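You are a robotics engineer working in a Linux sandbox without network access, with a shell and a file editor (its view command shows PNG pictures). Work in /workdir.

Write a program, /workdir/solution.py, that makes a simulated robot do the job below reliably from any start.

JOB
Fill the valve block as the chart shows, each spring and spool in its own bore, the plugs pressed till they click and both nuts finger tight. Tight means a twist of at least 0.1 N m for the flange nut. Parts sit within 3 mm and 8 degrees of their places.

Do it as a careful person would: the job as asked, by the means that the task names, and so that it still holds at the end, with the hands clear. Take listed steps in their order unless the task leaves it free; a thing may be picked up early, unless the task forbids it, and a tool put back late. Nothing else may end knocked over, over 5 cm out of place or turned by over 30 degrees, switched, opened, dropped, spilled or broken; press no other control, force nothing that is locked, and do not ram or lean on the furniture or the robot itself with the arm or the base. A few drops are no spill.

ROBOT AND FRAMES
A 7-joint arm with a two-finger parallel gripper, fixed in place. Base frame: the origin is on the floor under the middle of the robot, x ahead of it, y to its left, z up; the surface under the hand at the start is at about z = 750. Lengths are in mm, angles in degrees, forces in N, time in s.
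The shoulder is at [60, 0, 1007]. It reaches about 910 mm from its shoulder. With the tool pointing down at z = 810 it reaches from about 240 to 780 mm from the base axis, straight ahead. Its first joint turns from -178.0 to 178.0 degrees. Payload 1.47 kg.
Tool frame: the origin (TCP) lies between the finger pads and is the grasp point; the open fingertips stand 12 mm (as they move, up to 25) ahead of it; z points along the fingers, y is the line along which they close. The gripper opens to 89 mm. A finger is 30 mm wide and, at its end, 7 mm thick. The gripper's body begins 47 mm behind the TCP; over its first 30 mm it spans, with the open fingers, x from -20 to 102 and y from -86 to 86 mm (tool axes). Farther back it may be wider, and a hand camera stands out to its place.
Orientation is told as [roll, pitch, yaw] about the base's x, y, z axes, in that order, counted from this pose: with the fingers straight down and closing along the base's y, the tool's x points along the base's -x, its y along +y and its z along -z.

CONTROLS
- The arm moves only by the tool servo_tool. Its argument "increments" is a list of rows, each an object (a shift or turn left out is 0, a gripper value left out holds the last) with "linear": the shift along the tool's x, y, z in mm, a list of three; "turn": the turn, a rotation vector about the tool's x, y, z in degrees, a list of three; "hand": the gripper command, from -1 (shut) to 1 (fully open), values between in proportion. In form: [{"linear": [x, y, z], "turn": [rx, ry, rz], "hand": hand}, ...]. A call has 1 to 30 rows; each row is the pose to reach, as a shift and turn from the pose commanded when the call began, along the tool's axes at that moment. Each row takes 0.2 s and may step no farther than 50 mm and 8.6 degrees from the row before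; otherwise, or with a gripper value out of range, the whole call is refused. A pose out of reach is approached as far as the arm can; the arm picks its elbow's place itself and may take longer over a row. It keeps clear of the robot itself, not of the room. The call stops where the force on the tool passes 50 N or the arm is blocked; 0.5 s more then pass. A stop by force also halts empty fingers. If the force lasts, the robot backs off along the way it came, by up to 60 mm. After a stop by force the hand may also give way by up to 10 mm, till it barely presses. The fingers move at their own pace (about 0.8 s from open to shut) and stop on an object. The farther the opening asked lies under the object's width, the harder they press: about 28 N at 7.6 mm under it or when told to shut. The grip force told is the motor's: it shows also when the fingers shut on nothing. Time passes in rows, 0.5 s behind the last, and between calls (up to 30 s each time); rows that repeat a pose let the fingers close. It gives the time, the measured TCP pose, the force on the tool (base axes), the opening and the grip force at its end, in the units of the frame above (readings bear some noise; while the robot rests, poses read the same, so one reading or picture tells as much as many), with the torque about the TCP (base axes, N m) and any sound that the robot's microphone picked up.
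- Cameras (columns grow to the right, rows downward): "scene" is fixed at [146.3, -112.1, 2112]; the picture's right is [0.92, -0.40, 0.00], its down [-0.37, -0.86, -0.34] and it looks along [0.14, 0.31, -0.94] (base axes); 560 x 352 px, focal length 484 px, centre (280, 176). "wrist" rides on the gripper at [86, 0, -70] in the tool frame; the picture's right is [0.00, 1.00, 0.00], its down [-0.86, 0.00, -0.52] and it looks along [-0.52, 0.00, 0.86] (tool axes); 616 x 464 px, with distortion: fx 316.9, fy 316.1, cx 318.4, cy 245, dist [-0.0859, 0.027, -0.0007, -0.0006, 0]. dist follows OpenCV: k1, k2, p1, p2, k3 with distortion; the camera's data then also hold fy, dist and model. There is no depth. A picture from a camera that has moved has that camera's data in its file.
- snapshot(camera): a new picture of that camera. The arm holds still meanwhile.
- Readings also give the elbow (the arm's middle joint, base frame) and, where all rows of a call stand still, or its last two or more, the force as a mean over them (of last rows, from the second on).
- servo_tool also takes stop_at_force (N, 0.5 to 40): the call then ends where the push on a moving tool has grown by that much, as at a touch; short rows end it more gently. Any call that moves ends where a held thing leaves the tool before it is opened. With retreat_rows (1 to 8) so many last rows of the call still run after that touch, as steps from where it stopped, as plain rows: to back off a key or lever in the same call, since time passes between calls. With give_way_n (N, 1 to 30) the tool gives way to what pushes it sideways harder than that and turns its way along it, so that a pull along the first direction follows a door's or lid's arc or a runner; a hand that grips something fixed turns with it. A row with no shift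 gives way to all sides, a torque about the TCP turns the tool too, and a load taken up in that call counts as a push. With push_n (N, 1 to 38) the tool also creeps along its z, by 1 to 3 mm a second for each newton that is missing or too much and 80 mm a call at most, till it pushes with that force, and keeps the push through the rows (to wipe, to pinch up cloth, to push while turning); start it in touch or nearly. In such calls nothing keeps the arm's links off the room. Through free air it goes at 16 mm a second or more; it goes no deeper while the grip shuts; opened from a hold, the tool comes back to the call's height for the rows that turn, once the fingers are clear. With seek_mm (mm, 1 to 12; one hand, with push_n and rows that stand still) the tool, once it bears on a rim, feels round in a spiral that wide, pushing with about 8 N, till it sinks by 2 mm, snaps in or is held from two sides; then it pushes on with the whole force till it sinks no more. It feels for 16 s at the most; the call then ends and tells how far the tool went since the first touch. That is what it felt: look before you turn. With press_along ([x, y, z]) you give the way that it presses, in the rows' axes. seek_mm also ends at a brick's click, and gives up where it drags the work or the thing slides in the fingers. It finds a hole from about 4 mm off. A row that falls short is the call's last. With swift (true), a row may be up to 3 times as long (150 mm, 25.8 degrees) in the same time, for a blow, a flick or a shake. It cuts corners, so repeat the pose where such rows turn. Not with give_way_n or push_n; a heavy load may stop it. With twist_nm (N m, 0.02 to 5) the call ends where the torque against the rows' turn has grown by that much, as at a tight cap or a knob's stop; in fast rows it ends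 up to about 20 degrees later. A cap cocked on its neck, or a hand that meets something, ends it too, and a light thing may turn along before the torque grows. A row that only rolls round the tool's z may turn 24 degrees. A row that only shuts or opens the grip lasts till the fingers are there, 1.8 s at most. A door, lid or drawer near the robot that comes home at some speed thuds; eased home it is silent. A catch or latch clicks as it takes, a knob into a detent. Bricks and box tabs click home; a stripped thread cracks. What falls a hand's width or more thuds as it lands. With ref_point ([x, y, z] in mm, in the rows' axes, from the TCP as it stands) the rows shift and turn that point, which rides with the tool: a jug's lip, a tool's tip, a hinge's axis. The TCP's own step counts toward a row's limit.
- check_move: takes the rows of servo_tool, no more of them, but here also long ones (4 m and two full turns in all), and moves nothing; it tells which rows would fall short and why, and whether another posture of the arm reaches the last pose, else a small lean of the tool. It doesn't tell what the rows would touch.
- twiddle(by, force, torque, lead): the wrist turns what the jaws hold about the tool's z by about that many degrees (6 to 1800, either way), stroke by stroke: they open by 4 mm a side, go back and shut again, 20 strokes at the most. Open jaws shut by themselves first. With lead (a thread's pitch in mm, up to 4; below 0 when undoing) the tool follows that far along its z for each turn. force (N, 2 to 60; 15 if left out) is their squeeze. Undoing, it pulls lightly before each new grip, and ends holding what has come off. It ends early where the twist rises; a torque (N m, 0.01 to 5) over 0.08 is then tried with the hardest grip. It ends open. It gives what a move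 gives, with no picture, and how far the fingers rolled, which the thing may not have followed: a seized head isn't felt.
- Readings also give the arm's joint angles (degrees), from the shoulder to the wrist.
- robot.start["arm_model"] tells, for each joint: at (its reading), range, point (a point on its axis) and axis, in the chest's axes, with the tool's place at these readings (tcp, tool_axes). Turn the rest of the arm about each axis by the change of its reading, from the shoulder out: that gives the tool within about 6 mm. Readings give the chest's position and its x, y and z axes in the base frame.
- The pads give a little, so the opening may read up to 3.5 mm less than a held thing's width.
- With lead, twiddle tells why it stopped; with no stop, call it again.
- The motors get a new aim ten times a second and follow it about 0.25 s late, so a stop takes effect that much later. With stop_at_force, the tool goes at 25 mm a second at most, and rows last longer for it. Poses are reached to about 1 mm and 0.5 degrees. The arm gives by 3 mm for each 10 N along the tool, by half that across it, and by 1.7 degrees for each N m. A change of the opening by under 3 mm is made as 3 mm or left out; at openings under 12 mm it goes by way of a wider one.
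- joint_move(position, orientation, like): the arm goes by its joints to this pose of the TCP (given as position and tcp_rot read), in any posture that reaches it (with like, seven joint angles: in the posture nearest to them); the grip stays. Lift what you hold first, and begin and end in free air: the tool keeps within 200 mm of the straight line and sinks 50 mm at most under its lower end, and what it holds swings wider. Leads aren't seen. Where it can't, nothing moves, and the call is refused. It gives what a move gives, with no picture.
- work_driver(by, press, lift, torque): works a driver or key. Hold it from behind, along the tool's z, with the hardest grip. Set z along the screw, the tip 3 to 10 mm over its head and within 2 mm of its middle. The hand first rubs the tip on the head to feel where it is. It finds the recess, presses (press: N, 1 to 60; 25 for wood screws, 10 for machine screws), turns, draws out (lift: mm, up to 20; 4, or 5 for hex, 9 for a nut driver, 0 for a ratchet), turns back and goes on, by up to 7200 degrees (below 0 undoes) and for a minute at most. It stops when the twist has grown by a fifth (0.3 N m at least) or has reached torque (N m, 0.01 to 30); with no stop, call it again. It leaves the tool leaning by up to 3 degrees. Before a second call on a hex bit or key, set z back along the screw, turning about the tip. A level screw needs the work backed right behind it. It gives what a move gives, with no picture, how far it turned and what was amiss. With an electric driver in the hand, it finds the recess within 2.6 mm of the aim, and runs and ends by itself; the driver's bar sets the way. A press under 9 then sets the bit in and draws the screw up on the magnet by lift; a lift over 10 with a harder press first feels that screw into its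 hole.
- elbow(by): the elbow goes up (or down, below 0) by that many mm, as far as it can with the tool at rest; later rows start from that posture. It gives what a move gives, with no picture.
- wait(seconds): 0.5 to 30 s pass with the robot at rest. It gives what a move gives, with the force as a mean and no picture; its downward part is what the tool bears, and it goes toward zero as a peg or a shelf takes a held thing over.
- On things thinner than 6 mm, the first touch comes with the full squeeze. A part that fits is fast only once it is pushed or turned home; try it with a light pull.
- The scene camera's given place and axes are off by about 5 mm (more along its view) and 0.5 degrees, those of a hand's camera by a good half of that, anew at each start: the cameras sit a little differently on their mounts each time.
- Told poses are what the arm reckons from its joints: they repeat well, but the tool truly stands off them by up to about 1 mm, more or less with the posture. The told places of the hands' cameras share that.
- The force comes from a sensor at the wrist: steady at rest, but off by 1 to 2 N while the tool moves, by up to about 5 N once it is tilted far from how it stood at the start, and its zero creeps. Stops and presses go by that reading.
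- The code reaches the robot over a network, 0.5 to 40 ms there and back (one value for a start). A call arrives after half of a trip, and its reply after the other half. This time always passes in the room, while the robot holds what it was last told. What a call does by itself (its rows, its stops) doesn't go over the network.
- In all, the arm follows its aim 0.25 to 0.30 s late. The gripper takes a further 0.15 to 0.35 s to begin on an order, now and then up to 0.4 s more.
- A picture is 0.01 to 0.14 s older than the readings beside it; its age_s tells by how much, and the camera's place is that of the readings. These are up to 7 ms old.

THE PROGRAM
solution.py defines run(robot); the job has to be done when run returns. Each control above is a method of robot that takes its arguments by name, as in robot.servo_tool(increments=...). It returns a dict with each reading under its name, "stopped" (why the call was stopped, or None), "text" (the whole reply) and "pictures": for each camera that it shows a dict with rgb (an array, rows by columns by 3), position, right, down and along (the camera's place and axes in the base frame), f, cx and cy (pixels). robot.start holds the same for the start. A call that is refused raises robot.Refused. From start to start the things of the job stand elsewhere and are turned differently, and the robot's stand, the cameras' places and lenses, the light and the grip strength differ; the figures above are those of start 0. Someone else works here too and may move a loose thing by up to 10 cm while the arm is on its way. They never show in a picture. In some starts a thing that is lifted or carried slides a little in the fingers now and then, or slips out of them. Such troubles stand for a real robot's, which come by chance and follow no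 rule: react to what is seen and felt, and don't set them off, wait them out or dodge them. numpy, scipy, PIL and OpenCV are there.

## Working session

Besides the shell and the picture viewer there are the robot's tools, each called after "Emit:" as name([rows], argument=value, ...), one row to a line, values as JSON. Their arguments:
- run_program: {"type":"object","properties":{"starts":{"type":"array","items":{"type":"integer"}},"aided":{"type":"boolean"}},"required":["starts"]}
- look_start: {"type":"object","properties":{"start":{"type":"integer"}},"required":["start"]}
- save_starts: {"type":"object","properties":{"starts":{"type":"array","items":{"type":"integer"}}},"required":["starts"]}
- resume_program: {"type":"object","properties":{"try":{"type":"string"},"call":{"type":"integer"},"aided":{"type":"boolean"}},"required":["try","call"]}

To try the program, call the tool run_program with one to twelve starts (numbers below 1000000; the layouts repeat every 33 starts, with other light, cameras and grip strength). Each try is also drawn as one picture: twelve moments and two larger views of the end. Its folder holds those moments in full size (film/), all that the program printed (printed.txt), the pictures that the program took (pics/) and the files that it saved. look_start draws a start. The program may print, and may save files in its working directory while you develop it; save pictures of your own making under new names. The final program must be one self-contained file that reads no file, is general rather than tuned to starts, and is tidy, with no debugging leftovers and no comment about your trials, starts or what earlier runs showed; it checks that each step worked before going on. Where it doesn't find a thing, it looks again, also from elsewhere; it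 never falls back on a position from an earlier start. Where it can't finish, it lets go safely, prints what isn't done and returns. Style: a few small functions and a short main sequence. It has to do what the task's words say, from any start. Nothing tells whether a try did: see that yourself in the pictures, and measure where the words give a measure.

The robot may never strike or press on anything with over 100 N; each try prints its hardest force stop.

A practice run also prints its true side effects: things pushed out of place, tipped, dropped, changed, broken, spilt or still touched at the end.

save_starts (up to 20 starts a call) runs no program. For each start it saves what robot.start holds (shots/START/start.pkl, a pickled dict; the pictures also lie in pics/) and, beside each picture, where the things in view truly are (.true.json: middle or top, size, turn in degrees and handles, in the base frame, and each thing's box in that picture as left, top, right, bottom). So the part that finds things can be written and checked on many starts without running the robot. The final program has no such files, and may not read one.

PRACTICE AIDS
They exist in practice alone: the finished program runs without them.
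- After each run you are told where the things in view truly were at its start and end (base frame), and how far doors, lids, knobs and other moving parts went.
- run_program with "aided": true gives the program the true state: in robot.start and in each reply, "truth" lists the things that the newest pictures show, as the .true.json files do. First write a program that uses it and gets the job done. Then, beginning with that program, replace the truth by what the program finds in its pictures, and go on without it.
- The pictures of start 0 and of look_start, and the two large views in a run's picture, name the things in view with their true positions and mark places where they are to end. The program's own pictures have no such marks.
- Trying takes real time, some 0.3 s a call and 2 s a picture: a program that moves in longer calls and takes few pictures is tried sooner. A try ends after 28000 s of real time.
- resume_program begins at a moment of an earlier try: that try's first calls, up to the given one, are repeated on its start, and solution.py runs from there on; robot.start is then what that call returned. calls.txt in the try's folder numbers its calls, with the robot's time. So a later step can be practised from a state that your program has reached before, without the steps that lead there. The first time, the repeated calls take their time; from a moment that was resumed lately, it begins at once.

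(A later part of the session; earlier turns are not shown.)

```bash
cd /workdir && cat src/b_block.py src/c_arm.py src/d_parts.py
```

```text
# ---------------------------------------------------------------- the valve block

BLOCK_HALF = np.array([92.3, 22.4])
BLOCK_HEIGHT = 82.0
BORE_X = (-54.0, -18.0, 18.0, 54.0)
BORE_MOUTH = 10.2
STUD_X = (-80.0, 80.0)
PILLAR_HEIGHT, STUD_HEIGHT = 12.0, 26.0


def spot_block(view):
    """The rough frame of the block's top, x along the bores and y away from the robot, or None."""
    ticks = np.arange(-900.0, 900.0, 2.0)
    level = Pose(UP * (TABLE_Z + BLOCK_HEIGHT), np.eye(3))
    grey = view.sample(cv2.blur(view.rgb.min(2), (2, 2)), plane(level, ticks, ticks))
    x, y = np.meshgrid(np.arange(-100, 101, 2.0), np.arange(-28, 29, 2.0))
    face = (abs(x) < BLOCK_HALF[0]) & (abs(y) < BLOCK_HALF[1])
    holes = np.min([np.hypot(x - b, y) for b in BORE_X], 0) < BORE_MOUTH
    pattern = cv2.blur((face & ~holes).astype(np.float32), (3, 3))
    score, angle, middle = match_pattern(grey, pattern, np.arange(0.0, 180.0, 3.0))
    if score < 0.72:
        return None
    block = Pose(level.out([*(ticks[0] + 2.0 * middle), 0.0]), turn(UP * angle))
    return block if block.axes[:, 1] @ (block.at - SHOULDER) > 0 else block.turned(UP * 180.0)


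def block_outline():
    """Points on the edges of the top face and of the bores, with normals toward the dark side."""
    edges = [((x, s * BLOCK_HALF[1], 0), (0, s, 0)) for x in range(-88, 89, 4) for s in (-1, 1)]
    edges += [((s * BLOCK_HALF[0], y, 0), (s, 0, 0)) for y in (-20, -18, -16, 16, 18, 20) for s in (-1, 1)]
    edges += [((x, 0, 0) + BORE_MOUTH * heading(a), -heading(a)) for x in BORE_X for a in range(0, 360, 15)]
    return np.array(edges, float).transpose(1, 0, 2)


def find_edges(view, points, normals, reach):
    """Where the picture darkens most across level edges: pixels, normals and which of them count."""
    grey = cv2.GaussianBlur(view.rgb.astype(np.float32).mean(2), (0, 0), 0.7)
    at = view.pixels(points)
    along = unit(view.pixels(points + 0.1 * np.cross(normals, UP)) - at)
    across = view.pixels(points + 0.1 * normals) - at
    across = unit(across - along * np.sum(across * along, 1, keepdims=True))
    steps = np.arange(-reach, reach + 0.1, 0.2)
    probe = at[:, None] + steps[:, None] * across[:, None]
    fall = -np.gradient(map_coordinates(grey, [probe[..., 1], probe[..., 0]], mode="nearest"), 0.2, axis=1)
    peak = fall.argmax(1)
    good = (fall.max(1) > 10.0) & (peak > 0) & (peak < len(steps) - 1)
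    good &= view.sample(view.clear, points[None])[0] > 0.99
    return at + steps[peak, None] * across, across, good


def fit_block(views, block, free_mount=False, reaches=(8, 4, 2, 2)):
    """Refines the block's frame, and the camera's mounting error; also gives the share of edges that fit."""
    points, normals = block_outline()
    firmness = np.repeat([0.1, 1.0], 3) * (1 if free_mount else 1000)

    def frame(x):
        return Pose(block.at + x[:3], turn(UP * x[3]) @ block.axes)

    def misfit(x):
        model = frame(x).out(points + x[4] * normals)
        errors = [np.sum((view.remounted(x[5:]).pixels(model) - at) * across, 1)[good]
                  for view, (at, across, good) in zip(views, edges)]
        return np.concatenate(errors + [x[4:5], x[5:] * firmness])

    x = np.zeros(11)
    for reach in reaches:
        edges = [find_edges(view.remounted(x[5:]), frame(x).out(points), normals @ frame(x).axes.T, reach)
                 for view in views]
        x = least_squares(misfit, x, loss="soft_l1", f_scale=0.3).x
    return frame(x), x[5:], np.sum(abs(misfit(x)[:-7]) < 1.0) / (len(points) * len(views))


# ---------------------------------------------------------------- the arm

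FULL_STRETCH = 645.0


def stretch(at, axes):
    """How far the wrist centre is from the shoulder at these TCP places; endless where the arm is in its own way."""
    flange = at - 247.0 * axes[:, 2] - SHOULDER
    along = flange @ axes[:, 2]
    aside = np.sqrt(np.maximum(np.sum(flange ** 2, -1) - along ** 2, 0.0))
    cramped = (np.linalg.norm(flange[..., :2], axis=-1) < 150.0) | (np.linalg.norm(flange, axis=-1) < 240.0)
    return np.where(cramped, np.inf, np.hypot(along, aside - 76.0))


def can_reach(pose):
    return stretch(pose.at, pose.axes) < FULL_STRETCH and abs(to_polar(pose)[5]) < 150.0


def drawn_in(pose):
    """The pose, moved toward the shoulder if it is out of reach."""
    while FULL_STRETCH < stretch(pose.at, pose.axes) < np.inf:
        pose = pose.shifted(-heading(bearing(pose.at - SHOULDER)))
    return pose


class Arm:
    """The robot, moved by absolute tool poses."""

    def __init__(self, robot):
        self.robot = robot
        self.mount_error = np.zeros(6)
        self.note(robot.start)

    @property
    def pose(self):
        spin = Rotation.from_euler("xyz", self.reading["tcp_rot"], degrees=True).as_matrix()
        return Pose(np.array(self.reading["position"], float), spin @ TOOL_DOWN)

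    @property
    def gap(self):
        return self.reading["finger_gap"]

    @property
    def force(self):
        return np.array(self.reading.get("mean force", self.reading["wrist_force"]))

    def rows(self, poses):
        return [{"linear": self.aim.into(p.at).tolist(), "turn": rotvec(self.aim.axes.T @ p.axes).tolist()}
                for p in poses]

    def note(self, reading):
        """Takes over the reply of a call after which only the readings tell where the tool is."""
        self.reading = reading
        self.aim, self.doubt = self.pose, 1.0
        return reading

    def follow(self, poses, gap=None, **options):
        """Runs through the poses, one to a row. Tells whether it got to the last."""
        for first in range(0, len(poses), 30):
            rows = self.rows(poses[first:first + 30])
            if gap is not None:
                rows = [dict(row, hand=float(np.clip(2 * gap / OPEN - 1, -1, 1))) for row in rows]
            reading = self.robot.servo_tool(increments=rows, **options)
            if reading["stopped"] or "out of reach" in reading["text"]:
                self.note(reading)
                return False
            self.reading, goal = reading, poses[first + len(rows) - 1]
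            self.doubt += 0.005 + (0.003 * np.linalg.norm(goal.at - self.aim.at)) ** 2
            trust = self.doubt / (self.doubt + 0.1)
            self.doubt *= 1.0 - trust
            twist = rotvec(self.pose.axes @ goal.axes.T)
            twist *= 1.0 if np.linalg.norm(twist) > 0.7 else 0.3
            self.aim = Pose(goal.at + trust * (self.pose.at - goal.at), turn(twist) @ goal.axes)
        return True

    def line(self, goal, step=30.0, **options):
        shift, spin = goal.at - self.aim.at, rotvec(goal.axes @ self.aim.axes.T)
        count = int(max(np.linalg.norm(shift) / step, np.linalg.norm(spin) / 7.0)) + 1
        return self.follow([Pose(self.aim.at + shift * t, turn(spin * t) @ self.aim.axes)
                            for t in np.arange(1, count + 1) / count], **options)

    def polar(self):
        """The aim's polar numbers, the roll counted the way that the last joint is wound."""
        q = to_polar(self.aim)
        wound = self.reading["joint angles"][6]
        if abs(q[5]) > 110.0 and q[5] * wound > 0:
            q[5] -= 360.0 * np.sign(q[5])
        return q

    def grip(self, gap):
        self.follow([self.aim] * 4, gap=gap)

    def rest(self, seconds=0.5):
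        self.reading = self.robot.wait(seconds=seconds)

    def look(self):
        self.rest()
        picture = self.robot.snapshot(camera="wrist")["pictures"]["wrist"]
        return View(picture, self.pose, self.gap).remounted(self.mount_error)


def arc(start, end, per_row=1):
    """Tool poses, so many to a row, that go round the shoulder between two sets of polar numbers."""
    change = end - start
    length = np.linalg.norm(change[:3] * [1.0, np.radians(max(start[0], end[0])), 1.0])
    spin = abs(change[1] + change[5]) + np.linalg.norm(change[3:5]) + abs(change[1]) * 0.5
    count = (int(max(length / 40.0, spin / 8.0)) + 1) * per_row
    return [drawn_in(from_polar(start + change * t)) for t in np.arange(1, count + 1) / count]


def camera_pose(target, distance, camera_side, slant=0.0):
    """The tool pose whose camera sees the target from this far, slanting in from its side."""
    axes = tool_axes(camera_side, CAMERA_SLANT - slant)
    along = turn([0.0, -CAMERA_SLANT, 0.0]) @ UP
    return Pose(target - axes @ (CAMERA_AT + distance * along), axes)


# ---------------------------------------------------------------- the parts

RING = heading(np.arange(0.0, 360.0, 15.0))


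@dataclass(frozen=True)
class Round:
    """A kind of turned part: the length and diameter of each step, from its lower end up."""
    name: str
    colour: str
    steps: tuple
    hole: float = 0.0

    @cached_property
    def sections(self):
        """Each step's lower end, upper end and radius, counted from the part's middle."""
        lengths, diameters = np.array(self.steps, float).T
        ends = np.cumsum(lengths) - lengths.sum() / 2
        return np.c_[ends - lengths, ends, diameters / 2]

    @property
    def length(self):
        return 2 * self.sections[-1, 1]

    @property
    def width(self):
        """The diameter by which it is held."""
        return self.steps[-1][1]

    @cached_property
    def solids(self):
        return [np.vstack([r * RING + low * UP, r * RING + high * UP]) for low, high, r in self.sections]

    def contains(self, points):
        radius = np.interp(points[..., 2], self.sections[:, :2].ravel(), self.sections[:, 2].repeat(2), 0, 0)
        return np.hypot(points[..., 0], points[..., 1]) < radius - 0.1

    def edges(self, eye):
        """Points on its rims and flanks as an eye sees them, and the piece of edge that each stands for."""
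        side, around = unit(np.cross(UP, eye + 1e-6)), np.cross(UP, RING) * 2 * np.pi / len(RING)
        rims = [(z, r) for low, high, r in self.sections for z in (low, high)]
        rims += [(z, self.hole / 2) for z in (-self.length / 2, self.length / 2) if self.hole]
        points, pieces = [r * RING + z * UP for z, r in rims], [r * around for z, r in rims]
        for (low, high, r), sign in itertools.product(self.sections, (-1, 1)):
            ticks = np.linspace(low, high, 2 * int((high - low) / 2.5) + 3)[1::2]
            points.append(sign * r * side + np.outer(ticks, UP))
            pieces.append(np.tile(UP * (high - low) / len(ticks), (len(ticks), 1)))
        return np.vstack(points), np.vstack(pieces)


class Bar:
    """The retaining bar, its x along its length."""
    name, colour, length, width, span, hole = "retaining bar", "black", 5.0, 26.0, 188.0, 11.0
    sections = np.array([[-length / 2, length / 2, width / 2]])
    solids = [grid((-span / 2, span / 2), (-width / 2, width / 2), (-length / 2, length / 2))]

    def contains(self, points):
        return np.all(abs(points) < self.solids[0].max(0) - 0.1, -1)

    def edges(self, eye):
        edges = [((x, y, 0), (4, 0, 0)) for x in range(-88, 89, 8) for y in (-self.width / 2, self.width / 2)]
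        edges += [((x, y, 0), (0, 6, 0)) for x in (-self.span / 2, self.span / 2) for y in range(-6, 7, 3)]
        edges += [((x, 0, 0) + self.hole / 2 * way, np.cross(UP, way) * 3) for x in STUD_X for way in RING]
        points, pieces = np.array(edges, float).transpose(1, 0, 2)
        return points + UP * self.length / 2 * np.sign(eye[2]), pieces


def spring(colour, diameter, length):
    return Round(colour + " spring", colour, ((length, diameter),), diameter - 3.0)


def spool(name, colour, diameter, lengths):
    """A spool from the lengths of its nose and then of its lands and grooves in turn."""
    return Round(name + " spool", colour, tuple(zip(lengths, itertools.cycle((diameter - 5.0, diameter)))))


# What the chart shows for bores 1 to 4.
SPRINGS = (spring("purple", 13.6, 22), spring("blue", 16.8, 26), spring("yellow", 12.0, 20), spring("green", 15.2, 24))
SPOOLS = (spool("gold", "yellow", 14.4, (5, 8.5, 16.5, 13)), spool("silver", "white", 17.6, (5, 6, 8, 4.7, 4.3, 11)),
          spool("red", "red", 12.8, (5, 9, 17.4, 13.6)), spool("black", "black", 16.0, (5, 6.5, 8.5, 4.7, 4.8, 11.5)))
PLUG = Round("bore plug", "white", ((8, 20), (12, 24)), 4.5)
NUT = Round("flange nut", "yellow", ((2, 17), (9, 13.6)), 7.5)
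BAR = Bar()


@dataclass(eq=False)
class Part:
    """A part somewhere, its pose's z toward the end that belongs on top."""
    kind: object
    pose: Pose
    score: float = 0.0

    @property
    def axis(self):
        return self.pose.axes[:, 2]

    @property
    def solids(self):
        return [self.pose.out(solid) for solid in self.kind.solids]

    @property
    def points(self):
        return np.vstack(self.solids)

    def shifted(self, by):
        return Part(self.kind, self.pose.shifted(by))

    def outline(self, eye):
        """Its edges that an eye sees: points, pieces of edge and, on the silhouette, short steps inward."""
        eye = self.pose.into(eye)
        points, pieces = self.kind.edges(eye)
        sight = np.geomspace(0.3, 45.0, 14)[:, None] * unit(eye - points)[:, None]
        seen = ~self.kind.contains(points[:, None] + sight).any(1)
        points, pieces, sight = points[seen], pieces[seen], np.hstack([sight[seen], -sight[seen]])
        across = max(1.2, np.linalg.norm(eye) / 140.0) * unit(np.cross(pieces, eye - points))
        left, right = (self.kind.contains((points + s * across)[:, None] + sight).any(1) for s in (1, -1))
        inward = across * (1.0 * left - right)[:, None]
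        return self.pose.out(points), pieces @ self.pose.axes.T, inward @ self.pose.axes.T
```

```bash
cd /workdir && cat src/e_bench.py src/f_find.py
```

```text
# ---------------------------------------------------------------- the bench as a map of heights

# The station's boxes and its neighbours' charts in the block's frame: middle, half size and height.
FIXTURES = [(0, 0, 118, 31, 6), (0, 0, *BLOCK_HALF, BLOCK_HEIGHT), (0, 0, 98, 16, 38),
            (-220, -75, 100, 16, 4), (-220, -75, 84, 16, 20), (-220, -150, 100, 16, 4), (-220, -150, 84, 16, 10),
            (225, -75, 80, 22.5, 3), (165, -75, 3, 18, 12), (285, -75, 3, 18, 12),
            (-640, 360, 85, 120, 320), (630, 290, 85, 190, 320)]
# Its bolt heads, pillars and studs: middle, radius and height.
POSTS = ([(x, y, 6, 11) for x in (-106, 106) for y in (-21, 21)] + [(x, 0, 5, 32) for x in (-98, 98)]
         + [(x, y, 5, 8) for x in (-312, -128) for y in (-75, -150)]
         + [(x, 0, 11, BLOCK_HEIGHT + PILLAR_HEIGHT) for x in STUD_X]
         + [(x, 0, 4, BLOCK_HEIGHT + STUD_HEIGHT) for x in STUD_X])
BENCH_FRONT = -250.0
MAP_X, MAP_Y = np.arange(-700.0, 700.0), np.arange(-320.0, 480.0)


def disc(radius):
    return cv2.getStructuringElement(cv2.MORPH_ELLIPSE, (2 * radius + 1, 2 * radius + 1))


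class Relief:
    """The height of the highest thing over each square millimetre round the block."""

    def __init__(self, block, heights=None):
        self.block = block
        self.heights = np.full((len(MAP_Y), len(MAP_X)), TABLE_Z, np.float32) if heights is None else heights

    def cells(self, points):
        return np.rint(self.block.into(points)[..., :2] - [MAP_X[0], MAP_Y[0]]).astype(np.int32)

    def under(self, points):
        cells = self.cells(points)
        return self.heights[cells[..., 1].clip(0, len(MAP_Y) - 1), cells[..., 0].clip(0, len(MAP_X) - 1)]

    def headroom(self, points):
        return np.min(points[..., 2] - self.under(points), -1)

    def plus(self, solids):
        """This relief with convex solids added, each given by its corners."""
        heights = self.heights.copy()
        for corners in solids:
            top = cv2.fillConvexPoly(np.zeros_like(heights), cv2.convexHull(self.cells(corners)), corners[:, 2].max())
            np.maximum(heights, top, out=heights)
        return Relief(self.block, heights)

    @lru_cache(8)
    def widened(self, by):
        return Relief(self.block, cv2.dilate(self.heights, disc(by)))

    def hides(self, points, eye):
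        sight = points[:, None] + np.geomspace(6.0, 120.0, 14)[:, None] * unit(eye - points)[:, None]
        return self.headroom(sight) < -2.0


def station_relief(block):
    foot = block.shifted(UP * (TABLE_Z - block.at[2]))
    boxes = [grid((x - dx, x + dx), (y - dy, y + dy), [h]) for x, y, dx, dy, h in FIXTURES]
    posts = [r * RING + [x, y, h] for x, y, r, h in POSTS]
    return Relief(block).plus([foot.out(corners) for corners in boxes + posts])


def mosaic(views, block, images, height):
    """The least that any view's image shows over each cell of the map, at a height over the bench."""
    points = plane(block, MAP_X[::2], MAP_Y[::2], height - BLOCK_HEIGHT)
    layers = [np.where(view.sample(view.clear, points) > 0.99, view.sample(image, points), np.inf)
              for view, image in zip(views, images)]
    return np.nan_to_num(np.min(layers, 0), posinf=0.0).astype(np.float32)


def chart_solids(views, block):
    """The chart's stand and leaning board, found by the bright strip along its front."""
    bright = mosaic(views, block, [cv2.morphologyEx(v.rgb.min(2), cv2.MORPH_CLOSE, disc(6)) for v in views], 3.0)
    x, y = np.meshgrid(np.arange(-240, 241, 2.0), np.arange(-30, 31, 2.0))
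    strip = ((abs(x) < 210) & (y > 0)).astype(np.float32)
    score, angle, middle = match_pattern(bright, strip, np.arange(-40.0, 40.0))
    if score < 0.7:
        raise Trouble("the chart's stand was not found")
    front = Pose(block.out([*(2.0 * middle + [MAP_X[0], MAP_Y[0]]), -BLOCK_HEIGHT]), block.axes @ turn(UP * angle))
    return [front.out(grid((-213, 213), (y - 3, 200), [min(62 + 1.73 * y, 318)])) for y in range(0, 156, 5)]


def clutter_solids(views, known):
    """Generous prisms round whatever else stands on the bench and is wider than a part."""
    odd = [cv2.morphologyEx(v.colours["vivid"] + v.colours["white"], cv2.MORPH_CLOSE, disc(3)) for v in views]
    spots = cv2.resize(mosaic(views, known.block, odd, 12.0), known.heights.shape[::-1]) > 0.4
    spots &= (known.widened(10).heights == TABLE_Z) & (MAP_Y > BENCH_FRONT + 15)[:, None]
    spots = cv2.morphologyEx(spots.astype(np.uint8), cv2.MORPH_OPEN, np.ones((27, 27)))
    lines = cv2.findContours(cv2.dilate(spots, disc(5)), cv2.RETR_EXTERNAL, cv2.CHAIN_APPROX_SIMPLE)[0]
    corners = [line[:, 0] + [MAP_X[0], MAP_Y[0]] for line in lines]
    return [known.block.out(np.c_[xy, np.full(len(xy), 45.0 - BLOCK_HEIGHT)]) for xy in corners]


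# ---------------------------------------------------------------- finding parts

LIKELY, SURE = 0.33, 0.55


def fit_scores(part, views, relief, shifts):
    """How well the part's edges and colour agree with the pictures, for each of some shifts of the part."""
    edges, colour, edge_length, rim_length = np.zeros(len(shifts)), np.zeros(len(shifts)), 40.0, 25.0
    for view in views:
        points, pieces, inward = part.outline(view.camera.at)
        seen = view.sample(view.clear, points[None])[0] * ~relief.hides(points, view.camera.at) > 0.5
        if not seen.any():
            continue
        points, pieces, inward = points[seen], pieces[seen], inward[seen]
        dx, dy = (view.pixels(points + pieces / 2) - view.pixels(points - pieces / 2)).T
        step = view.pixels(points + inward) - view.pixels(points)
        length = np.hypot(dx, dy) + 1e-6
        pixels, image = view.pixels(points + shifts[:, None]), view.colours[part.kind.colour]
        edges += np.einsum("nkc,kc->n", read(view.edges, pixels), np.c_[dy * dy - dx * dx, -2 * dx * dy] / length[:, None])
        colour += (read(image, pixels + step) - read(image, pixels - step)) @ length
        edge_length, rim_length = edge_length + length.sum(), rim_length + length @ inward.any(1)
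    return edges / edge_length + 0.5 * colour / rim_length


def best_shift(part, views, relief, shifts):
    scores = fit_scores(part, views, relief, shifts)
    return Part(part.kind, part.pose.shifted(shifts[scores.argmax()]), scores.max())


def best(parts):
    return max(parts, key=lambda part: part.score)


def refine(part, views, relief, steps=(1.2, 0.6, 0.3)):
    """Moves the part, and turns it unless it is round and upright, till its outline fits best."""
    for step in steps:
        near = grid(*[(-step, 0.0, step)] * 3)
        part = best_shift(part, views, relief, grid(*[step * np.arange(-2, 3)] * 3))
        if part.kind is BAR or abs(part.axis[2]) < 0.99:
            angle = step * (0.5 if part.kind is BAR else 3.0)
            for way in [UP] if part.kind is BAR else [UP, unit(np.cross(UP, part.axis))]:
                part = best(best_shift(Part(part.kind, part.pose.turned(way * angle * n)), views, relief, near)
                            for n in range(-2, 3))
    return part


def resting(kind, at, axes, relief):
    """A part set down at a place on what is under most of it."""
    part = Part(kind, Pose(at, axes))
    under = np.median(relief.under(at + np.outer(np.linspace(-0.3, 0.3, 7) * kind.length, part.axis)))
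    return Part(kind, part.pose.shifted(UP * (under - part.points[:, 2].min())))


def postures(kind, toppled):
    if not toppled:
        return [np.eye(3)]
    both_ends = kind not in SPRINGS
    lying = [turn(UP * angle) @ turn([0.0, 90.0, 0.0]) for angle in np.arange(0.0, 360 if both_ends else 180, 15.0)]
    return lying + [turn([180.0, 0.0, 0.0])] * both_ends


def nearest_views(views, at, count=4):
    seeing = [view for view in views if view.sample(view.clear, at[None, None])[0, 0] > 0.5]
    return sorted(seeing, key=lambda view: np.linalg.norm(view.camera.at - at))[:count]


def borne(part, relief):
    """The part with its score lowered if nothing seems to bear it."""
    points = part.points
    afloat = min(abs(points[:, 2].min() - relief.under(points)).min(), abs(relief.headroom(points)), 8.0)
    return replace(part, score=part.score - 0.004 * afloat ** 2)


def fit_part(kind, at, views, relief, toppled, reach=12.0):
    """The best fit of a kind of part near a place, either upright or in any other posture."""
    views = nearest_views(views, at)
    shifts = grid(*[np.linspace(-reach, reach, 13)] * 2, [0.0])
    fits = [best_shift(resting(kind, at, axes, relief), views, relief, shifts) for axes in postures(kind, toppled)]
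    fits.sort(key=lambda fit: -fit.score)
    return best(borne(refine(fit, views, relief, (1.2, 0.6)), relief) for fit in fits[:3])


def colour_spots(kind, views, relief, height, count):
    """The places at a height over the bench where the views agree most on a small spot of the kind's colour."""
    points = plane(relief.block, MAP_X[::2], MAP_Y[::2], height - BLOCK_HEIGHT)
    body = relief.block.out(grid((-94, 94), (-24, 24), (-BLOCK_HEIGHT, 6)))
    total, weight = 0.0, 0.3
    for view in views:
        clear = view.clear * (1 - view.mask([body]))
        total, weight = total + view.sample(view.colours[kind.colour] * clear, points), weight + view.sample(clear, points)
    spots = cv2.GaussianBlur(total / weight, (0, 0), 2.0) - cv2.GaussianBlur(total / weight, (0, 0), 8.0)
    spots *= (relief.heights[::2, ::2] < TABLE_Z + 40) & (MAP_Y[::2] > BENCH_FRONT)[:, None] & (abs(MAP_X[::2]) < 560)
    peaks = (spots == cv2.dilate(spots, disc(5))) & (spots > 0.04)
    return points[peaks][np.argsort(-spots[peaks])[:count]]


def overlap(a, b):
    """Whether two parts would be in each other's way, seen from above."""
    hulls = [cv2.convexHull((p.points + 2.0 * unit(p.pose.at - p.points))[:, :2].astype(np.float32)) for p in (a, b)]
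    return cv2.intersectConvexConvex(*hulls)[0] > 0


def assign(fits, wanted, known):
    """One fit for as many wanted kinds as possible, each at a place of its own, with the best scores in all."""
    sites = []
    for fit in sorted(fits, key=lambda part: -part.score):
        if fit.score > LIKELY and not any(overlap(fit, part) for part in known):
            site = next((site for site in sites if overlap(fit, site[0])), None)
            sites.append([fit]) if site is None else site.append(fit)
    table = [[next((fit for fit in site if fit.kind is kind), None) for site in sites] for kind in wanted]
    gains = [[fit.score - LIKELY if fit else 0.0 for fit in row] for row in table]
    return [table[i][j] for i, j in zip(*linear_sum_assignment(gains, maximize=True)) if table[i][j]]


def lacking(wanted, parts):
    return list((Counter(wanted) - Counter(part.kind for part in parts)).elements())


def find_parts(wanted, views, relief, known):
    """Those of the wanted round parts that the views show beside the known parts."""
    fits, sure = [], []
    for toppled in (False, True):
        for kind in dict.fromkeys(lacking(wanted, sure)):
            for at in colour_spots(kind, views, relief, kind.width / 2 if toppled else kind.length - 2, 10):
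                if all(np.linalg.norm((at - part.pose.at)[:2]) > 12.0 for part in known + sure):
                    fits.append(fit_part(kind, at, views, relief, toppled))
        found = assign(fits, wanted, known)
        sure = [part for part in found if part.score > SURE]
    return found


def find_bar(views, relief):
    """The bar, from the longest strip of its colour, or None."""
    levels = [mosaic(views, relief.block, [v.colours[BAR.colour] for v in views], h) for h in (5.0, 17.0)]
    x, y = np.meshgrid(np.arange(-104, 105, 2.0), np.arange(-22, 23, 2.0))
    strip = ((abs(x) < BAR.span / 2) & (abs(y) < BAR.width / 2)).astype(np.float32)
    image = np.pad(200 * np.maximum(*levels), ((150, 150), (0, 0)))
    score, angle, middle = match_pattern(image, strip, np.arange(0.0, 180.0, 3.0))
    at = relief.block.out([*(2.0 * (middle - [0, 150]) + [MAP_X[0], MAP_Y[0]]), -BLOCK_HEIGHT])
    poses = [Pose(at + UP * height, relief.block.axes @ turn(UP * angle)) for height in (2.5, 14.5)]
    bar = best(refine(Part(BAR, pose), nearest_views(views, at), relief, (2.0, 1.2, 0.6)) for pose in poses)
    return bar if bar.score > LIKELY else None
```

```bash
cd /workdir && cat src/g_plan.py; cat devrun.py dev.py; cat t10.py; cat exp3.py
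```

```text
# ---------------------------------------------------------------- planning grips, looks and ways

MOST_LEAN = 56.0
BERTH = 10


@dataclass
class Move:
    """A way to take a part to a goal: its pose in the tool's frame, and the camera's side at either end."""
    goal: Part
    grip: Pose
    pick_side: float
    place_side: float
    cost: float


def sides(part):
    """The bearings that the camera may have while the jaws close level across the part."""
    if part.kind is not BAR and abs(part.axis[2]) < 0.99:
        return bearing(part.axis) + np.array([0.0, 180.0])
    return bearing(part.pose.axes[:, 0]) + np.arange(0.0, 360.0, 180.0 if part.kind is BAR else 15.0)


def tilt_of(grip):
    """The angle of a held part's axis, from straight back toward the camera."""
    return np.degrees(np.arctan2(grip.axes[0, 2], -grip.axes[2, 2]))


def lean_for(part, tilt, side):
    return wrap(tilt - np.degrees(np.arctan2(part.axis @ heading(side), part.axis[2])))


def hand_at(part, grip, side):
    """The tool pose that has the part in this grip, the camera near this side."""
    side = min(sides(part), key=lambda other: abs(wrap(other - side)))
    axes = tool_axes(side, lean_for(part, tilt_of(grip), side))
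    return Pose(part.pose.at - axes @ grip.at, axes)


@lru_cache
def grips(kind, tilt):
    """The part's axes in the tool frame, the places of its middle at which the pads hold it, and their costs."""
    axes, tip = turn([0.0, -tilt, 0.0]) @ TOOL_DOWN, tip_ahead(kind.width)

    def on_pads(points, rim):
        return (abs(points[..., 0]) < PAD_HALF - 1.5 - rim) & (points[..., 2] < tip - rim) & (points[..., 2] > tip - 26)

    middles = grid(np.arange(-30.0, 31.0, 2.0), [0.0], tip + np.arange(-24.0, 22.0))
    lands = np.concatenate([np.arange(a + 0.25, b, 0.5) for a, b, r in kind.sections if 2 * r == kind.width])
    line = middles[:, None] + np.outer(lands, axes[:, 2])
    touch = on_pads(line, 0.0)
    contact = touch.sum(1) * 0.5
    aside = abs(np.sum(line[..., 0] * touch, 1)) / np.maximum(touch.sum(1), 1)
    skin = np.vstack(kind.solids)
    fouled = on_pads(middles[:, None] + skin[abs(skin[:, 1]) > kind.width / 2 + 0.3] @ axes.T, -0.9).any(1)
    good = (contact >= min(6.0, kind.length)) & ~fouled
    costs = 0.25 * np.maximum(min(12.0, len(lands) * 0.5 - 2.0) - contact, 0.0) + 0.05 * aside + 0.02 * middles[:, 2]
    return axes, middles[good], costs[good] - 0.02 * middles[:, 2].min()


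def lean_cost(lean):
    return 0.035 * abs(lean) + 0.01 * max(-lean, 0.0) if abs(lean) < MOST_LEAN else np.inf


def hand_costs(part, tilt, middles, relief):
    """For each grip, the least cost of having the hand round the part, and the camera's side for that."""
    table = np.full((len(sides(part)), len(middles)), np.inf)
    for row, side in zip(table, sides(part)):
        lean = lean_for(part, tilt, side)
        axes = tool_axes(side, lean)
        roll = abs(to_polar(Pose(part.pose.at, axes))[5])
        if abs(lean) < MOST_LEAN and roll < 145.0:
            at = part.pose.at - middles @ axes.T
            span = np.maximum(stretch(at, axes), stretch(at + 10.0 * UP, axes))
            row[:] = lean_cost(lean) + 0.002 * roll + np.interp(span, [600, 630, FULL_STRETCH], [0, 0.5, 2], right=np.inf)
            offsets, index = np.unique(np.rint((at - part.pose.at) @ heading(side)), return_inverse=True)
            hands = (part.pose.at + np.outer(offsets, heading(side)))[:, None] + hand_points(part.kind.width + PLAY) @ axes.T
            for berth, cost in ((1, np.inf), (3, 1.5), (7, 0.4)):
                room = relief.widened(berth).headroom(hands)[index] + at[:, 2] - part.pose.at[2]
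                row += np.where(room < 1.8, cost, 0.0)
    return table.min(0), sides(part)[table.argmin(0)]


def plan_move(part, goal, relief, square=False):
    """The cheapest move of a part to a goal, or None. A square grip has the part on the tool's own axis."""
    def least(tilt):
        return sum(min(lean_cost(lean_for(end, tilt, side)) for side in sides(end)) for end in (part, goal))

    move = Move(goal, None, 0.0, 0.0, np.inf)
    for tilt in sorted([0.0] if square else np.arange(-180.0, 180.0, 7.5), key=least):
        if least(tilt) >= move.cost:
            break
        axes, middles, costs = grips(part.kind, tilt)
        pick, pick_sides = hand_costs(part, tilt, middles, relief)
        place, place_sides = hand_costs(goal, tilt, middles, relief)
        costs = costs + pick + place + np.where(square & (middles[:, 0] != 0.0), np.inf, 0.0)
        i = costs.argmin()
        if costs[i] < move.cost:
            move = Move(goal, Pose(middles[i], axes), pick_sides[i], place_sides[i], costs[i])
    return move if move.grip else None


def spare_places(kind, relief):
    """The part at a free and handy spot of the bench: upright, and then lying with its top toward the robot."""
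    spots = plane(relief.block, np.arange(-360.0, 361.0, 10.0), np.arange(-190.0, -50.0, 10.0), -BLOCK_HEIGHT).reshape(-1, 3)
    free = cv2.distanceTransform((relief.heights == TABLE_Z).astype(np.uint8), cv2.DIST_L2, 3)
    room = np.minimum(free[tuple(relief.cells(spots).T[::-1])], 65.0)
    at = spots[np.argmax(room - 0.1 * abs(np.linalg.norm((spots - SHOULDER)[:, :2], axis=1) - 500.0))]
    if kind is BAR:
        return [resting(kind, relief.block.out([225.0, -75.0, 0.0]), relief.block.axes, relief).shifted(9.0 * UP)]
    lying = [turn(UP * (bearing(SHOULDER - at) + angle)) @ turn([0.0, 90.0, 0.0]) for angle in (0.0, 90.0, -90.0)]
    return [resting(kind, at, axes, relief) for axes in [np.eye(3)] + lying]


def plan_looks(part, relief, gap):
    """Two tool poses from which the camera sees a part close up, well apart and unhidden."""
    options = []
    nearest = 240.0 if part.kind is BAR else 175.0
    for farther, slant, side in grid((0, 50, 110, 180), (CAMERA_SLANT, 12.0, -10.0), range(-120, 121, 30)):
        pose = camera_pose(part.pose.at, nearest + farther, bearing(part.pose.at - SHOULDER) + side, slant)
        if can_reach(pose) and relief.widened(BERTH).headroom(pose.out(hand_points(gap))) > BERTH + 2:
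            eye = pose.out(CAMERA_AT)
            cost = 0.01 * (farther - slant) + 0.002 * abs(side) + 3.0 * relief.hides(part.points, eye).mean()
            options.append((cost, unit(eye - part.pose.at), pose))
    if not options:
        raise Trouble(f"there is no room to look at the {part.kind.name}")
    pair = min(itertools.combinations_with_replacement(options, 2),
               key=lambda two: two[0][0] + two[1][0] + 0.05 * max(45.0 - np.linalg.norm(swing(two[0][1], two[1][1])), 0.0))
    return [pose for _, _, pose in pair]


def plan_way(start, end, shape, relief):
    """Rows of poses between two sets of polar numbers on which points of the tool keep a berth from everything."""
    for height, radius in grid((0, 900, 950, 1010, 1100), (1000, 560, 420)):
        up, down = (np.r_[q[:2], max(q[2], height), q[3:]] for q in (start, end))
        corners = [start, up] + [np.r_[min(q[0], radius), q[1:]] for q in (up, down)] + [down, end]
        legs = [(a, b) for a, b in itertools.pairwise(corners) if not np.allclose(a, b)]
        if all(relief.widened(BERTH - 2).headroom(pose.out(shape)) > BERTH - 2 for a, b in legs for pose in arc(a, b, 3)):
            return [pose for a, b in legs for pose in [drawn_in(from_polar(a))] + arc(a, b)]
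    raise Trouble("there is no free way for the hand")
import pickle,time
LOG=open('log.txt','w')
np.set_printoptions(precision=2,suppress=True,linewidth=200)
def log(*a): print(*a,file=LOG,flush=True)
def save(v,name,**kw):
    pickle.dump(v.__dict__|{'camera':v.camera.__dict__,'tool':v.tool.__dict__}|kw,open(name+'.pkl','wb'))
SKIP=('time','position','tcp_rot','wrist_force','wrist_torque','finger_gap','grasp_force','joint angles','stopped','text','truth','pictures','elbow','chest position','chest axes',"joints allow a turn about the tool's z of")
def show(r,tag=''): log(tag,r['time'],r['position'],r['wrist_force'],r['wrist_torque'],r['finger_gap'],r['grasp_force'],(r['stopped'] or '')[:70],{k:v for k,v in r.items() if k not in SKIP and not k.startswith('stopped')})
def go(arm,pose,**kw):
    ok=arm.follow(arc(arm.polar(),to_polar(pose)),**kw)
    if not ok: log('short',arm.reading['text'],pose.at)
import pickle,numpy as np,cv2,glob
from lib import *
from mont import mont
np.set_printoptions(precision=2,suppress=True,linewidth=200)
def mkview(d):
    v=View.__new__(View);v.__dict__.update(d);v.camera=Pose(**d['camera']);v.tool=Pose(**d['tool']);return v
def survey(path):
    s=pickle.load(open(path,'rb'));return [mkview(d) for d in s['views']],Pose(**s['block']),s['truth']
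def B(im): return np.ascontiguousarray(im[:,:,::-1])
def lv(p): return mkview(pickle.load(open(p,'rb')))
def tri(vs,uvs):
    A=np.zeros((3,3));b=np.zeros(3)
    for c,u in zip(vs,uvs):
        v=c.rays(u)[0];M=np.eye(3)-np.outer(v,v);A+=M;b+=M@c.camera.at
    return np.linalg.solve(A,b)
def spath(i): return glob.glob(f'/workdir/runs/0[01][019]_start{i}/survey.pkl')[-1]
def draw(v,parts,at=None,size=80,k=3,gamma=0.7,R=None):
    u=v.pixels(parts[0].pose.at if at is None else at).round()
    im=cv2.resize(B(cv2.getRectSubPix((255*(v.rgb/255)**gamma).astype(np.uint8),(size+1,size+1),tuple(map(float,u)))),None,fx=k,fy=k,interpolation=cv2.INTER_CUBIC)
    for p in parts:
        pts=p.outline(v.camera.at)[0]
        for q in (v.pixels(pts)-u+size/2+0.5)*k-0.5: cv2.circle(im,tuple(map(int,q.round())),0,(0,255,0),1)
    return im
KINDS={k.name:k for k in SPRINGS+SPOOLS+(PLUG,NUT,BAR)}
def found(i):
    b,F,H=pickle.load(open(f'/workdir/viz/found{i}.pkl','rb'))
    return b,[Part(KINDS[f.kind.name],f.pose,f.score) for f in F],H
from dev import *
import time,sys
from multiprocessing import Pool
cv2.setNumThreads(1)
def job(i):
    b,F,H=found(i);t0=time.time()
    b=Pose(np.r_[b.at[:2],832],b.axes)
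    fixed=Relief(b,H);F=[f if f.kind is BAR else resting(f.kind,f.pose.at,f.pose.axes,fixed) for f in F]
    at=lambda k,x,low:Part(k,Pose(b.out([x,0,low+k.length/2]),b.axes))
    goals=[at(k,x,-6) for k,x in zip(SPRINGS+SPOOLS,BORE_X*2)]+[at(PLUG,x,-8) for x in BORE_X]+[at(BAR,0,21)]+[at(NUT,x,26) for x in STUD_X]
    o=[];seated=[]
    for g in goals:
        cands=[f for f in F if f.kind is g.kind];p=cands[0];F.remove(p)
        R=fixed.plus([s for f in F+seated for s in f.solids])
        try: plan_looks(p,R,OPEN)
        except Trouble: o.append('NOLOOK')
        for n in range(3):
            m=plan_move(p,g,R,g.kind is NUT)
            tag=''
            if not m:
                tag='via '
                for sp in spare_places(p.kind,R):
                    m=plan_move(p,sp,R)
                    if m: break
            if not m: o.append(f'FAIL {g.kind.name} {b.into(p.pose.at).round()}');break
            t=tilt_of(m.grip)
            if m.cost>3.2 or tag: o.append(f"{tag}{g.kind.name[:8]} c{m.cost:.1f} l{lean_for(p,t,m.pick_side):.0f}/{lean_for(m.goal,t,m.place_side):.0f} g{m.grip.at[0]:.0f},{m.grip.at[2]-24.7:.0f}")
            if i==0: print(g.kind.name,m.cost.round(2),m.grip.at,t,wrap(m.place_side-bearing(b.axes[:,0])).round())
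            if not tag: break
            p=m.goal
        if g.kind is PLUG: seated.append(g)
        if g.kind is BAR: seated.append(at(BAR,0,12))
    return f"{i} {time.time()-t0:.0f}s "+'; '.join(o)
if __name__=='__main__':
    for r in Pool(2).map(job,[int(a) for a in sys.argv[1:]] or range(33),1): print(r)
def run(robot):
    arm=Arm(robot);t0=time.time()
    TT={}
    def look():
        arm.rest();r=robot.snapshot(camera='wrist')
        v=View(r['pictures']['wrist']).remounted(arm.mount_error);v.tool,v.gap=arm.pose,arm.gap
        for t in r['truth']: TT[t['name'],tuple(t['centre'])]=t
        log(arm.reading['joint angles'],arm.reading['elbow'])
        return v
    log(arm.reading['joint angles'],arm.reading['elbow'])
    block=spot_block(View(robot.start['pictures']['scene']))
    q=arm.polar();q[0]=min(q[0],420);q[5]=0;q[2]=1100
    arm.follow(arc(arm.polar(),q))
    for a in (30,-20,80):
        if block is not None: break
        go(arm,camera_pose(SHOULDER*[1,1,0]+500*heading(a)+UP*750,480,a))
        block=spot_block(look());log('sweep',a,block is not None)
    back=bearing(block.axes[:,1])
    go(arm,camera_pose(block.at,270,back))
    v=[look()]
    block,_,qual=fit_block(v,spot_block(v[0]))
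    for s,u in ((-90,-30),(-90,70),(90,0)):
        go(arm,Pose(block.out([u,0,125]),tool_axes(back+s)));v.append(look())
    block,m,qual=fit_block(v,block,True,(12,8,4,2,2));log(block.at,bearing(block.axes[:,0]),m,qual)
    back=bearing(block.axes[:,1])
    arm.mount_error=m
    v=[x.remounted(m) for x in v]
    for u,w in ((110,-140),(330,-140),(310,60),(110,60),(-90,60),(-300,60),(-310,-140),(-110,-140)):
        p=camera_pose(block.out([u,w,-BLOCK_HEIGHT]),330,back)
        while not can_reach(p): p=p.shifted(-10*heading(bearing(p.at-SHOULDER))*np.sign(to_polar(p)[0]-400))
        go(arm,p)
        v.append(look())
    log(arm.reading['time'],time.time()-t0)
    pickle.dump(dict(views=[x.__dict__|{'camera':x.camera.__dict__,'tool':x.tool.__dict__} for x in v],block=block.__dict__,m=m,truth=list(TT.values())),open('survey.pkl','wb'))
```

```bash
cd /workdir; cat exp4.py; ls runs | head -80; ls runs/007_start0 runs/007_start0/film; cat mont.py
```

```text
def run(robot):
    arm=Arm(robot);t0=time.time()
    T=robot.start['truth']
    if isinstance(T,dict): T=T['things']
    block=spot_block(View(robot.start['pictures']['scene']))
    back=bearing(block.axes[:,1])
    go(arm,camera_pose(block.at,280,back))
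    v=[arm.look()]
    block,_,qual=fit_block(v,spot_block(v[0]))
    for s,u in ((-90,0),(-90,70),(90,0)):
        go(arm,Pose(block.out([u,0,115]),tool_axes(back+s)));v.append(arm.look())
    block,m,qual=fit_block(v,block,True,(12,8,4,2,2));log(block.at,bearing(block.axes[:,0]),m,qual)
    arm.mount_error=m
    back=bearing(block.axes[:,1])
    def tru(name):
        arm.rest();r=robot.snapshot(camera='scene')
        log('   truth',[(block.into(t['centre']).round(1).tolist(),t['tilt'],t['foot_top_z']) for t in r['truth'] if t['name']==name and abs(block.into(t['centre'])[1])<25])
    def fetch(t,g,side,tag,w=None):
        w=w or t['size'][0];top=t['foot_top_z'][1];c=np.array(t['centre'])
        ax=tool_axes(side)
        go(arm,Pose(np.r_[c[:2],930],ax),gap=w+16)
        arm.line(Pose(np.r_[c[:2],top+60],ax));save(arm.look(),tag+'_hover')
        arm.line(Pose(np.r_[c[:2],top-g+24.7],ax),step=10);save(arm.look(),tag+'_open')
        arm.grip(0);show(arm.reading,tag+' grip')
        arm.line(arm.aim.shifted(UP*40));save(arm.look(),tag+'_held');show(arm.reading,' lifted')
        arm.line(Pose(np.r_[c[:2],930],ax))
        return top-t['foot_top_z'][0]-g+24.7
    def over(x,z,side,tag):
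        go(arm,Pose(block.out([x,0,100]),tool_axes(back+side)))
        arm.line(Pose(block.out([x,0,z]),tool_axes(back+side)));save(arm.look(),tag+'_over')
    def get(n): return [t for t in T if t['name']==n]
    sides={'silver spool':back+90,'green spring':back+60,'black spool':back+100,'purple spring':back-90}
    for k,(a,b) in enumerate((('purple','gold'),('blue','silver'),('yellow','red'),('green','black'))):
        for name in (a+' spring',b+' spool'):
            tag=name.split()[0]
            L=fetch(get(name)[0],8 if 'spring' in name else 10,sides.get(name,back+90),tag)
            over(BORE_X[k],L+4,90,tag)
            arm.line(Pose(block.out([BORE_X[k],0,27]),arm.aim.axes),step=3,stop_at_force=3);show(arm.reading,' in');log(block.into(arm.pose.at))
            arm.grip(get(name)[0]['size'][0]+8);show(arm.reading,' open')
            arm.line(Pose(block.out([BORE_X[k],0,100]),arm.aim.axes))
            arm.line(Pose(block.out([BORE_X[k]+70,0,100]),arm.aim.axes));save(arm.look(),tag+'_done');tru(name)
    for k,t in enumerate(get('bore plug')):
        tag='plug%d'%k
        L=fetch(t,9,back-90 if k!=2 else back-20,tag)
        over(BORE_X[k],L+4,90,tag)
        for f in (3,10,10,10):
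            arm.line(Pose(block.out([BORE_X[k],0,20]),arm.aim.axes),step=1.5,stop_at_force=f);show(arm.reading,' in');log(block.into(arm.pose.at))
            if 'click' in arm.reading['text']: log(arm.reading['text']);break
        arm.grip(34);show(arm.reading,' open')
        arm.line(Pose(block.out([BORE_X[k],0,100]),arm.aim.axes));save(arm.look(),tag+'_done');tru('bore plug')
    t=get('retaining bar')[0]
    L=fetch(t,7,back+90,'bar',26)
    over(0,L+30,90,'bar')
    arm.line(Pose(block.out([0,0,20]),arm.aim.axes),step=2,stop_at_force=4);show(arm.reading,' in');log(block.into(arm.pose.at))
    arm.grip(40);arm.line(Pose(block.out([0,0,110]),arm.aim.axes));save(arm.look(),'bar_done');tru('retaining bar')
    for k,t in enumerate(get('flange nut')):
        tag='nut%d'%k
        L=fetch(t,7,back+90,tag)
        over(STUD_X[k],L+30,0,tag)
        arm.line(Pose(block.out([STUD_X[k],0,40]),arm.aim.axes),step=1,stop_at_force=3);show(arm.reading,' in');log(block.into(arm.pose.at))
        for j in range(4):
            r=arm.note(robot.twiddle(by=1080,lead=1.25,torque=0.15));show(r,'tw');log(block.into(arm.pose.at),r['tcp_rot'])
            if j==0: log(r['text'])
            if 'twist' in r['text'] or 'torque rose' in r['text']: break
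        arm.line(arm.aim.shifted(UP*70));save(arm.look(),tag+'_done');tru('flange nut')
    log(arm.reading['time'],time.time()-t0)
002_start1
004_start0
005_start0
006_start12
006_start23
006_start3
007_start0
008_start16
008_start21
008_start27
008_start29
009_start0
009_start1
009_start10
009_start11
009_start2
009_start3
009_start4
009_start5
009_start6
009_start7
009_start8
009_start9
010_start12
010_start13
010_start14
010_start15
010_start16
010_start17
010_start18
010_start19
010_start20
010_start21
010_start22
011_start23
011_start24
011_start25
011_start26
011_start27
011_start28
011_start29
011_start30
011_start31
011_start32
runs/007_start0:
bar_done.pkl
bar_held.pkl
bar_hover.pkl
bar_open.pkl
bar_over.pkl
black_done.pkl
black_held.pkl
black_hover.pkl
black_open.pkl
black_over.pkl
blue_done.pkl
blue_held.pkl
blue_hover.pkl
blue_open.pkl
blue_over.pkl
calls.txt
film
film.png
gold_done.pkl
gold_held.pkl
gold_hover.pkl
gold_open.pkl
gold_over.pkl
green_done.pkl
green_held.pkl
green_hover.pkl
green_open.pkl
green_over.pkl
log.txt
nut0_done.pkl
nut0_held.pkl
nut0_hover.pkl
nut0_open.pkl
nut0_over.pkl
nut1_done.pkl
nut1_held.pkl
nut1_hover.pkl
nut1_open.pkl
nut1_over.pkl
pics
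plug0_done.pkl
plug0_held.pkl
plug0_hover.pkl
plug0_open.pkl
plug0_over.pkl
plug1_done.pkl
plug1_held.pkl
plug1_hover.pkl
plug1_open.pkl
plug1_over.pkl
plug2_done.pkl
plug2_held.pkl
plug2_hover.pkl
plug2_open.pkl
plug2_over.pkl
plug3_done.pkl
plug3_held.pkl
plug3_hover.pkl
plug3_open.pkl
plug3_over.pkl
printed.txt
purple_done.pkl
purple_held.pkl
purple_hover.pkl
purple_open.pkl
purple_over.pkl
red_done.pkl
red_held.pkl
red_hover.pkl
red_open.pkl
red_over.pkl
silver_done.pkl
silver_held.pkl
silver_hover.pkl
silver_open.pkl
silver_over.pkl
solution.py
yellow_done.pkl
yellow_held.pkl
yellow_hover.pkl
yellow_open.pkl
yellow_over.pkl

runs/007_start0/film:
00_0s.png
01_37s.png
02_69s.png
03_88s.png
04_121s.png
05_159s.png
06_205s.png
07_269s.png
08_358s.png
09_395s.png
10_526s.png
11_577s.png
import cv2,sys,numpy as np
def mont(files,cols,scale=1.0,out='viz/m.png',labels=None):
    ims=[cv2.imread(f) if isinstance(f,str) else f for f in files]
    ims=[cv2.resize(i,None,fx=scale,fy=scale,interpolation=cv2.INTER_CUBIC if scale>1 else cv2.INTER_AREA) for i in ims]
    h=max(i.shape[0] for i in ims);w=max(i.shape[1] for i in ims)
    rows=(len(ims)+cols-1)//cols
    M=np.zeros((rows*h,cols*w,3),np.uint8)
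    for k,i in enumerate(ims):
        if labels: cv2.putText(i,str(labels[k]),(3,14),0,0.5,(0,255,255),1)
        M[k//cols*h:k//cols*h+i.shape[0],k%cols*w:k%cols*w+i.shape[1]]=i
    cv2.imwrite(out,M)
import pickle
def ld(f): return pickle.load(open(f,'rb'))
def bgr(f): return np.ascontiguousarray(ld(f)['pic']['rgb'][:,:,::-1])
```

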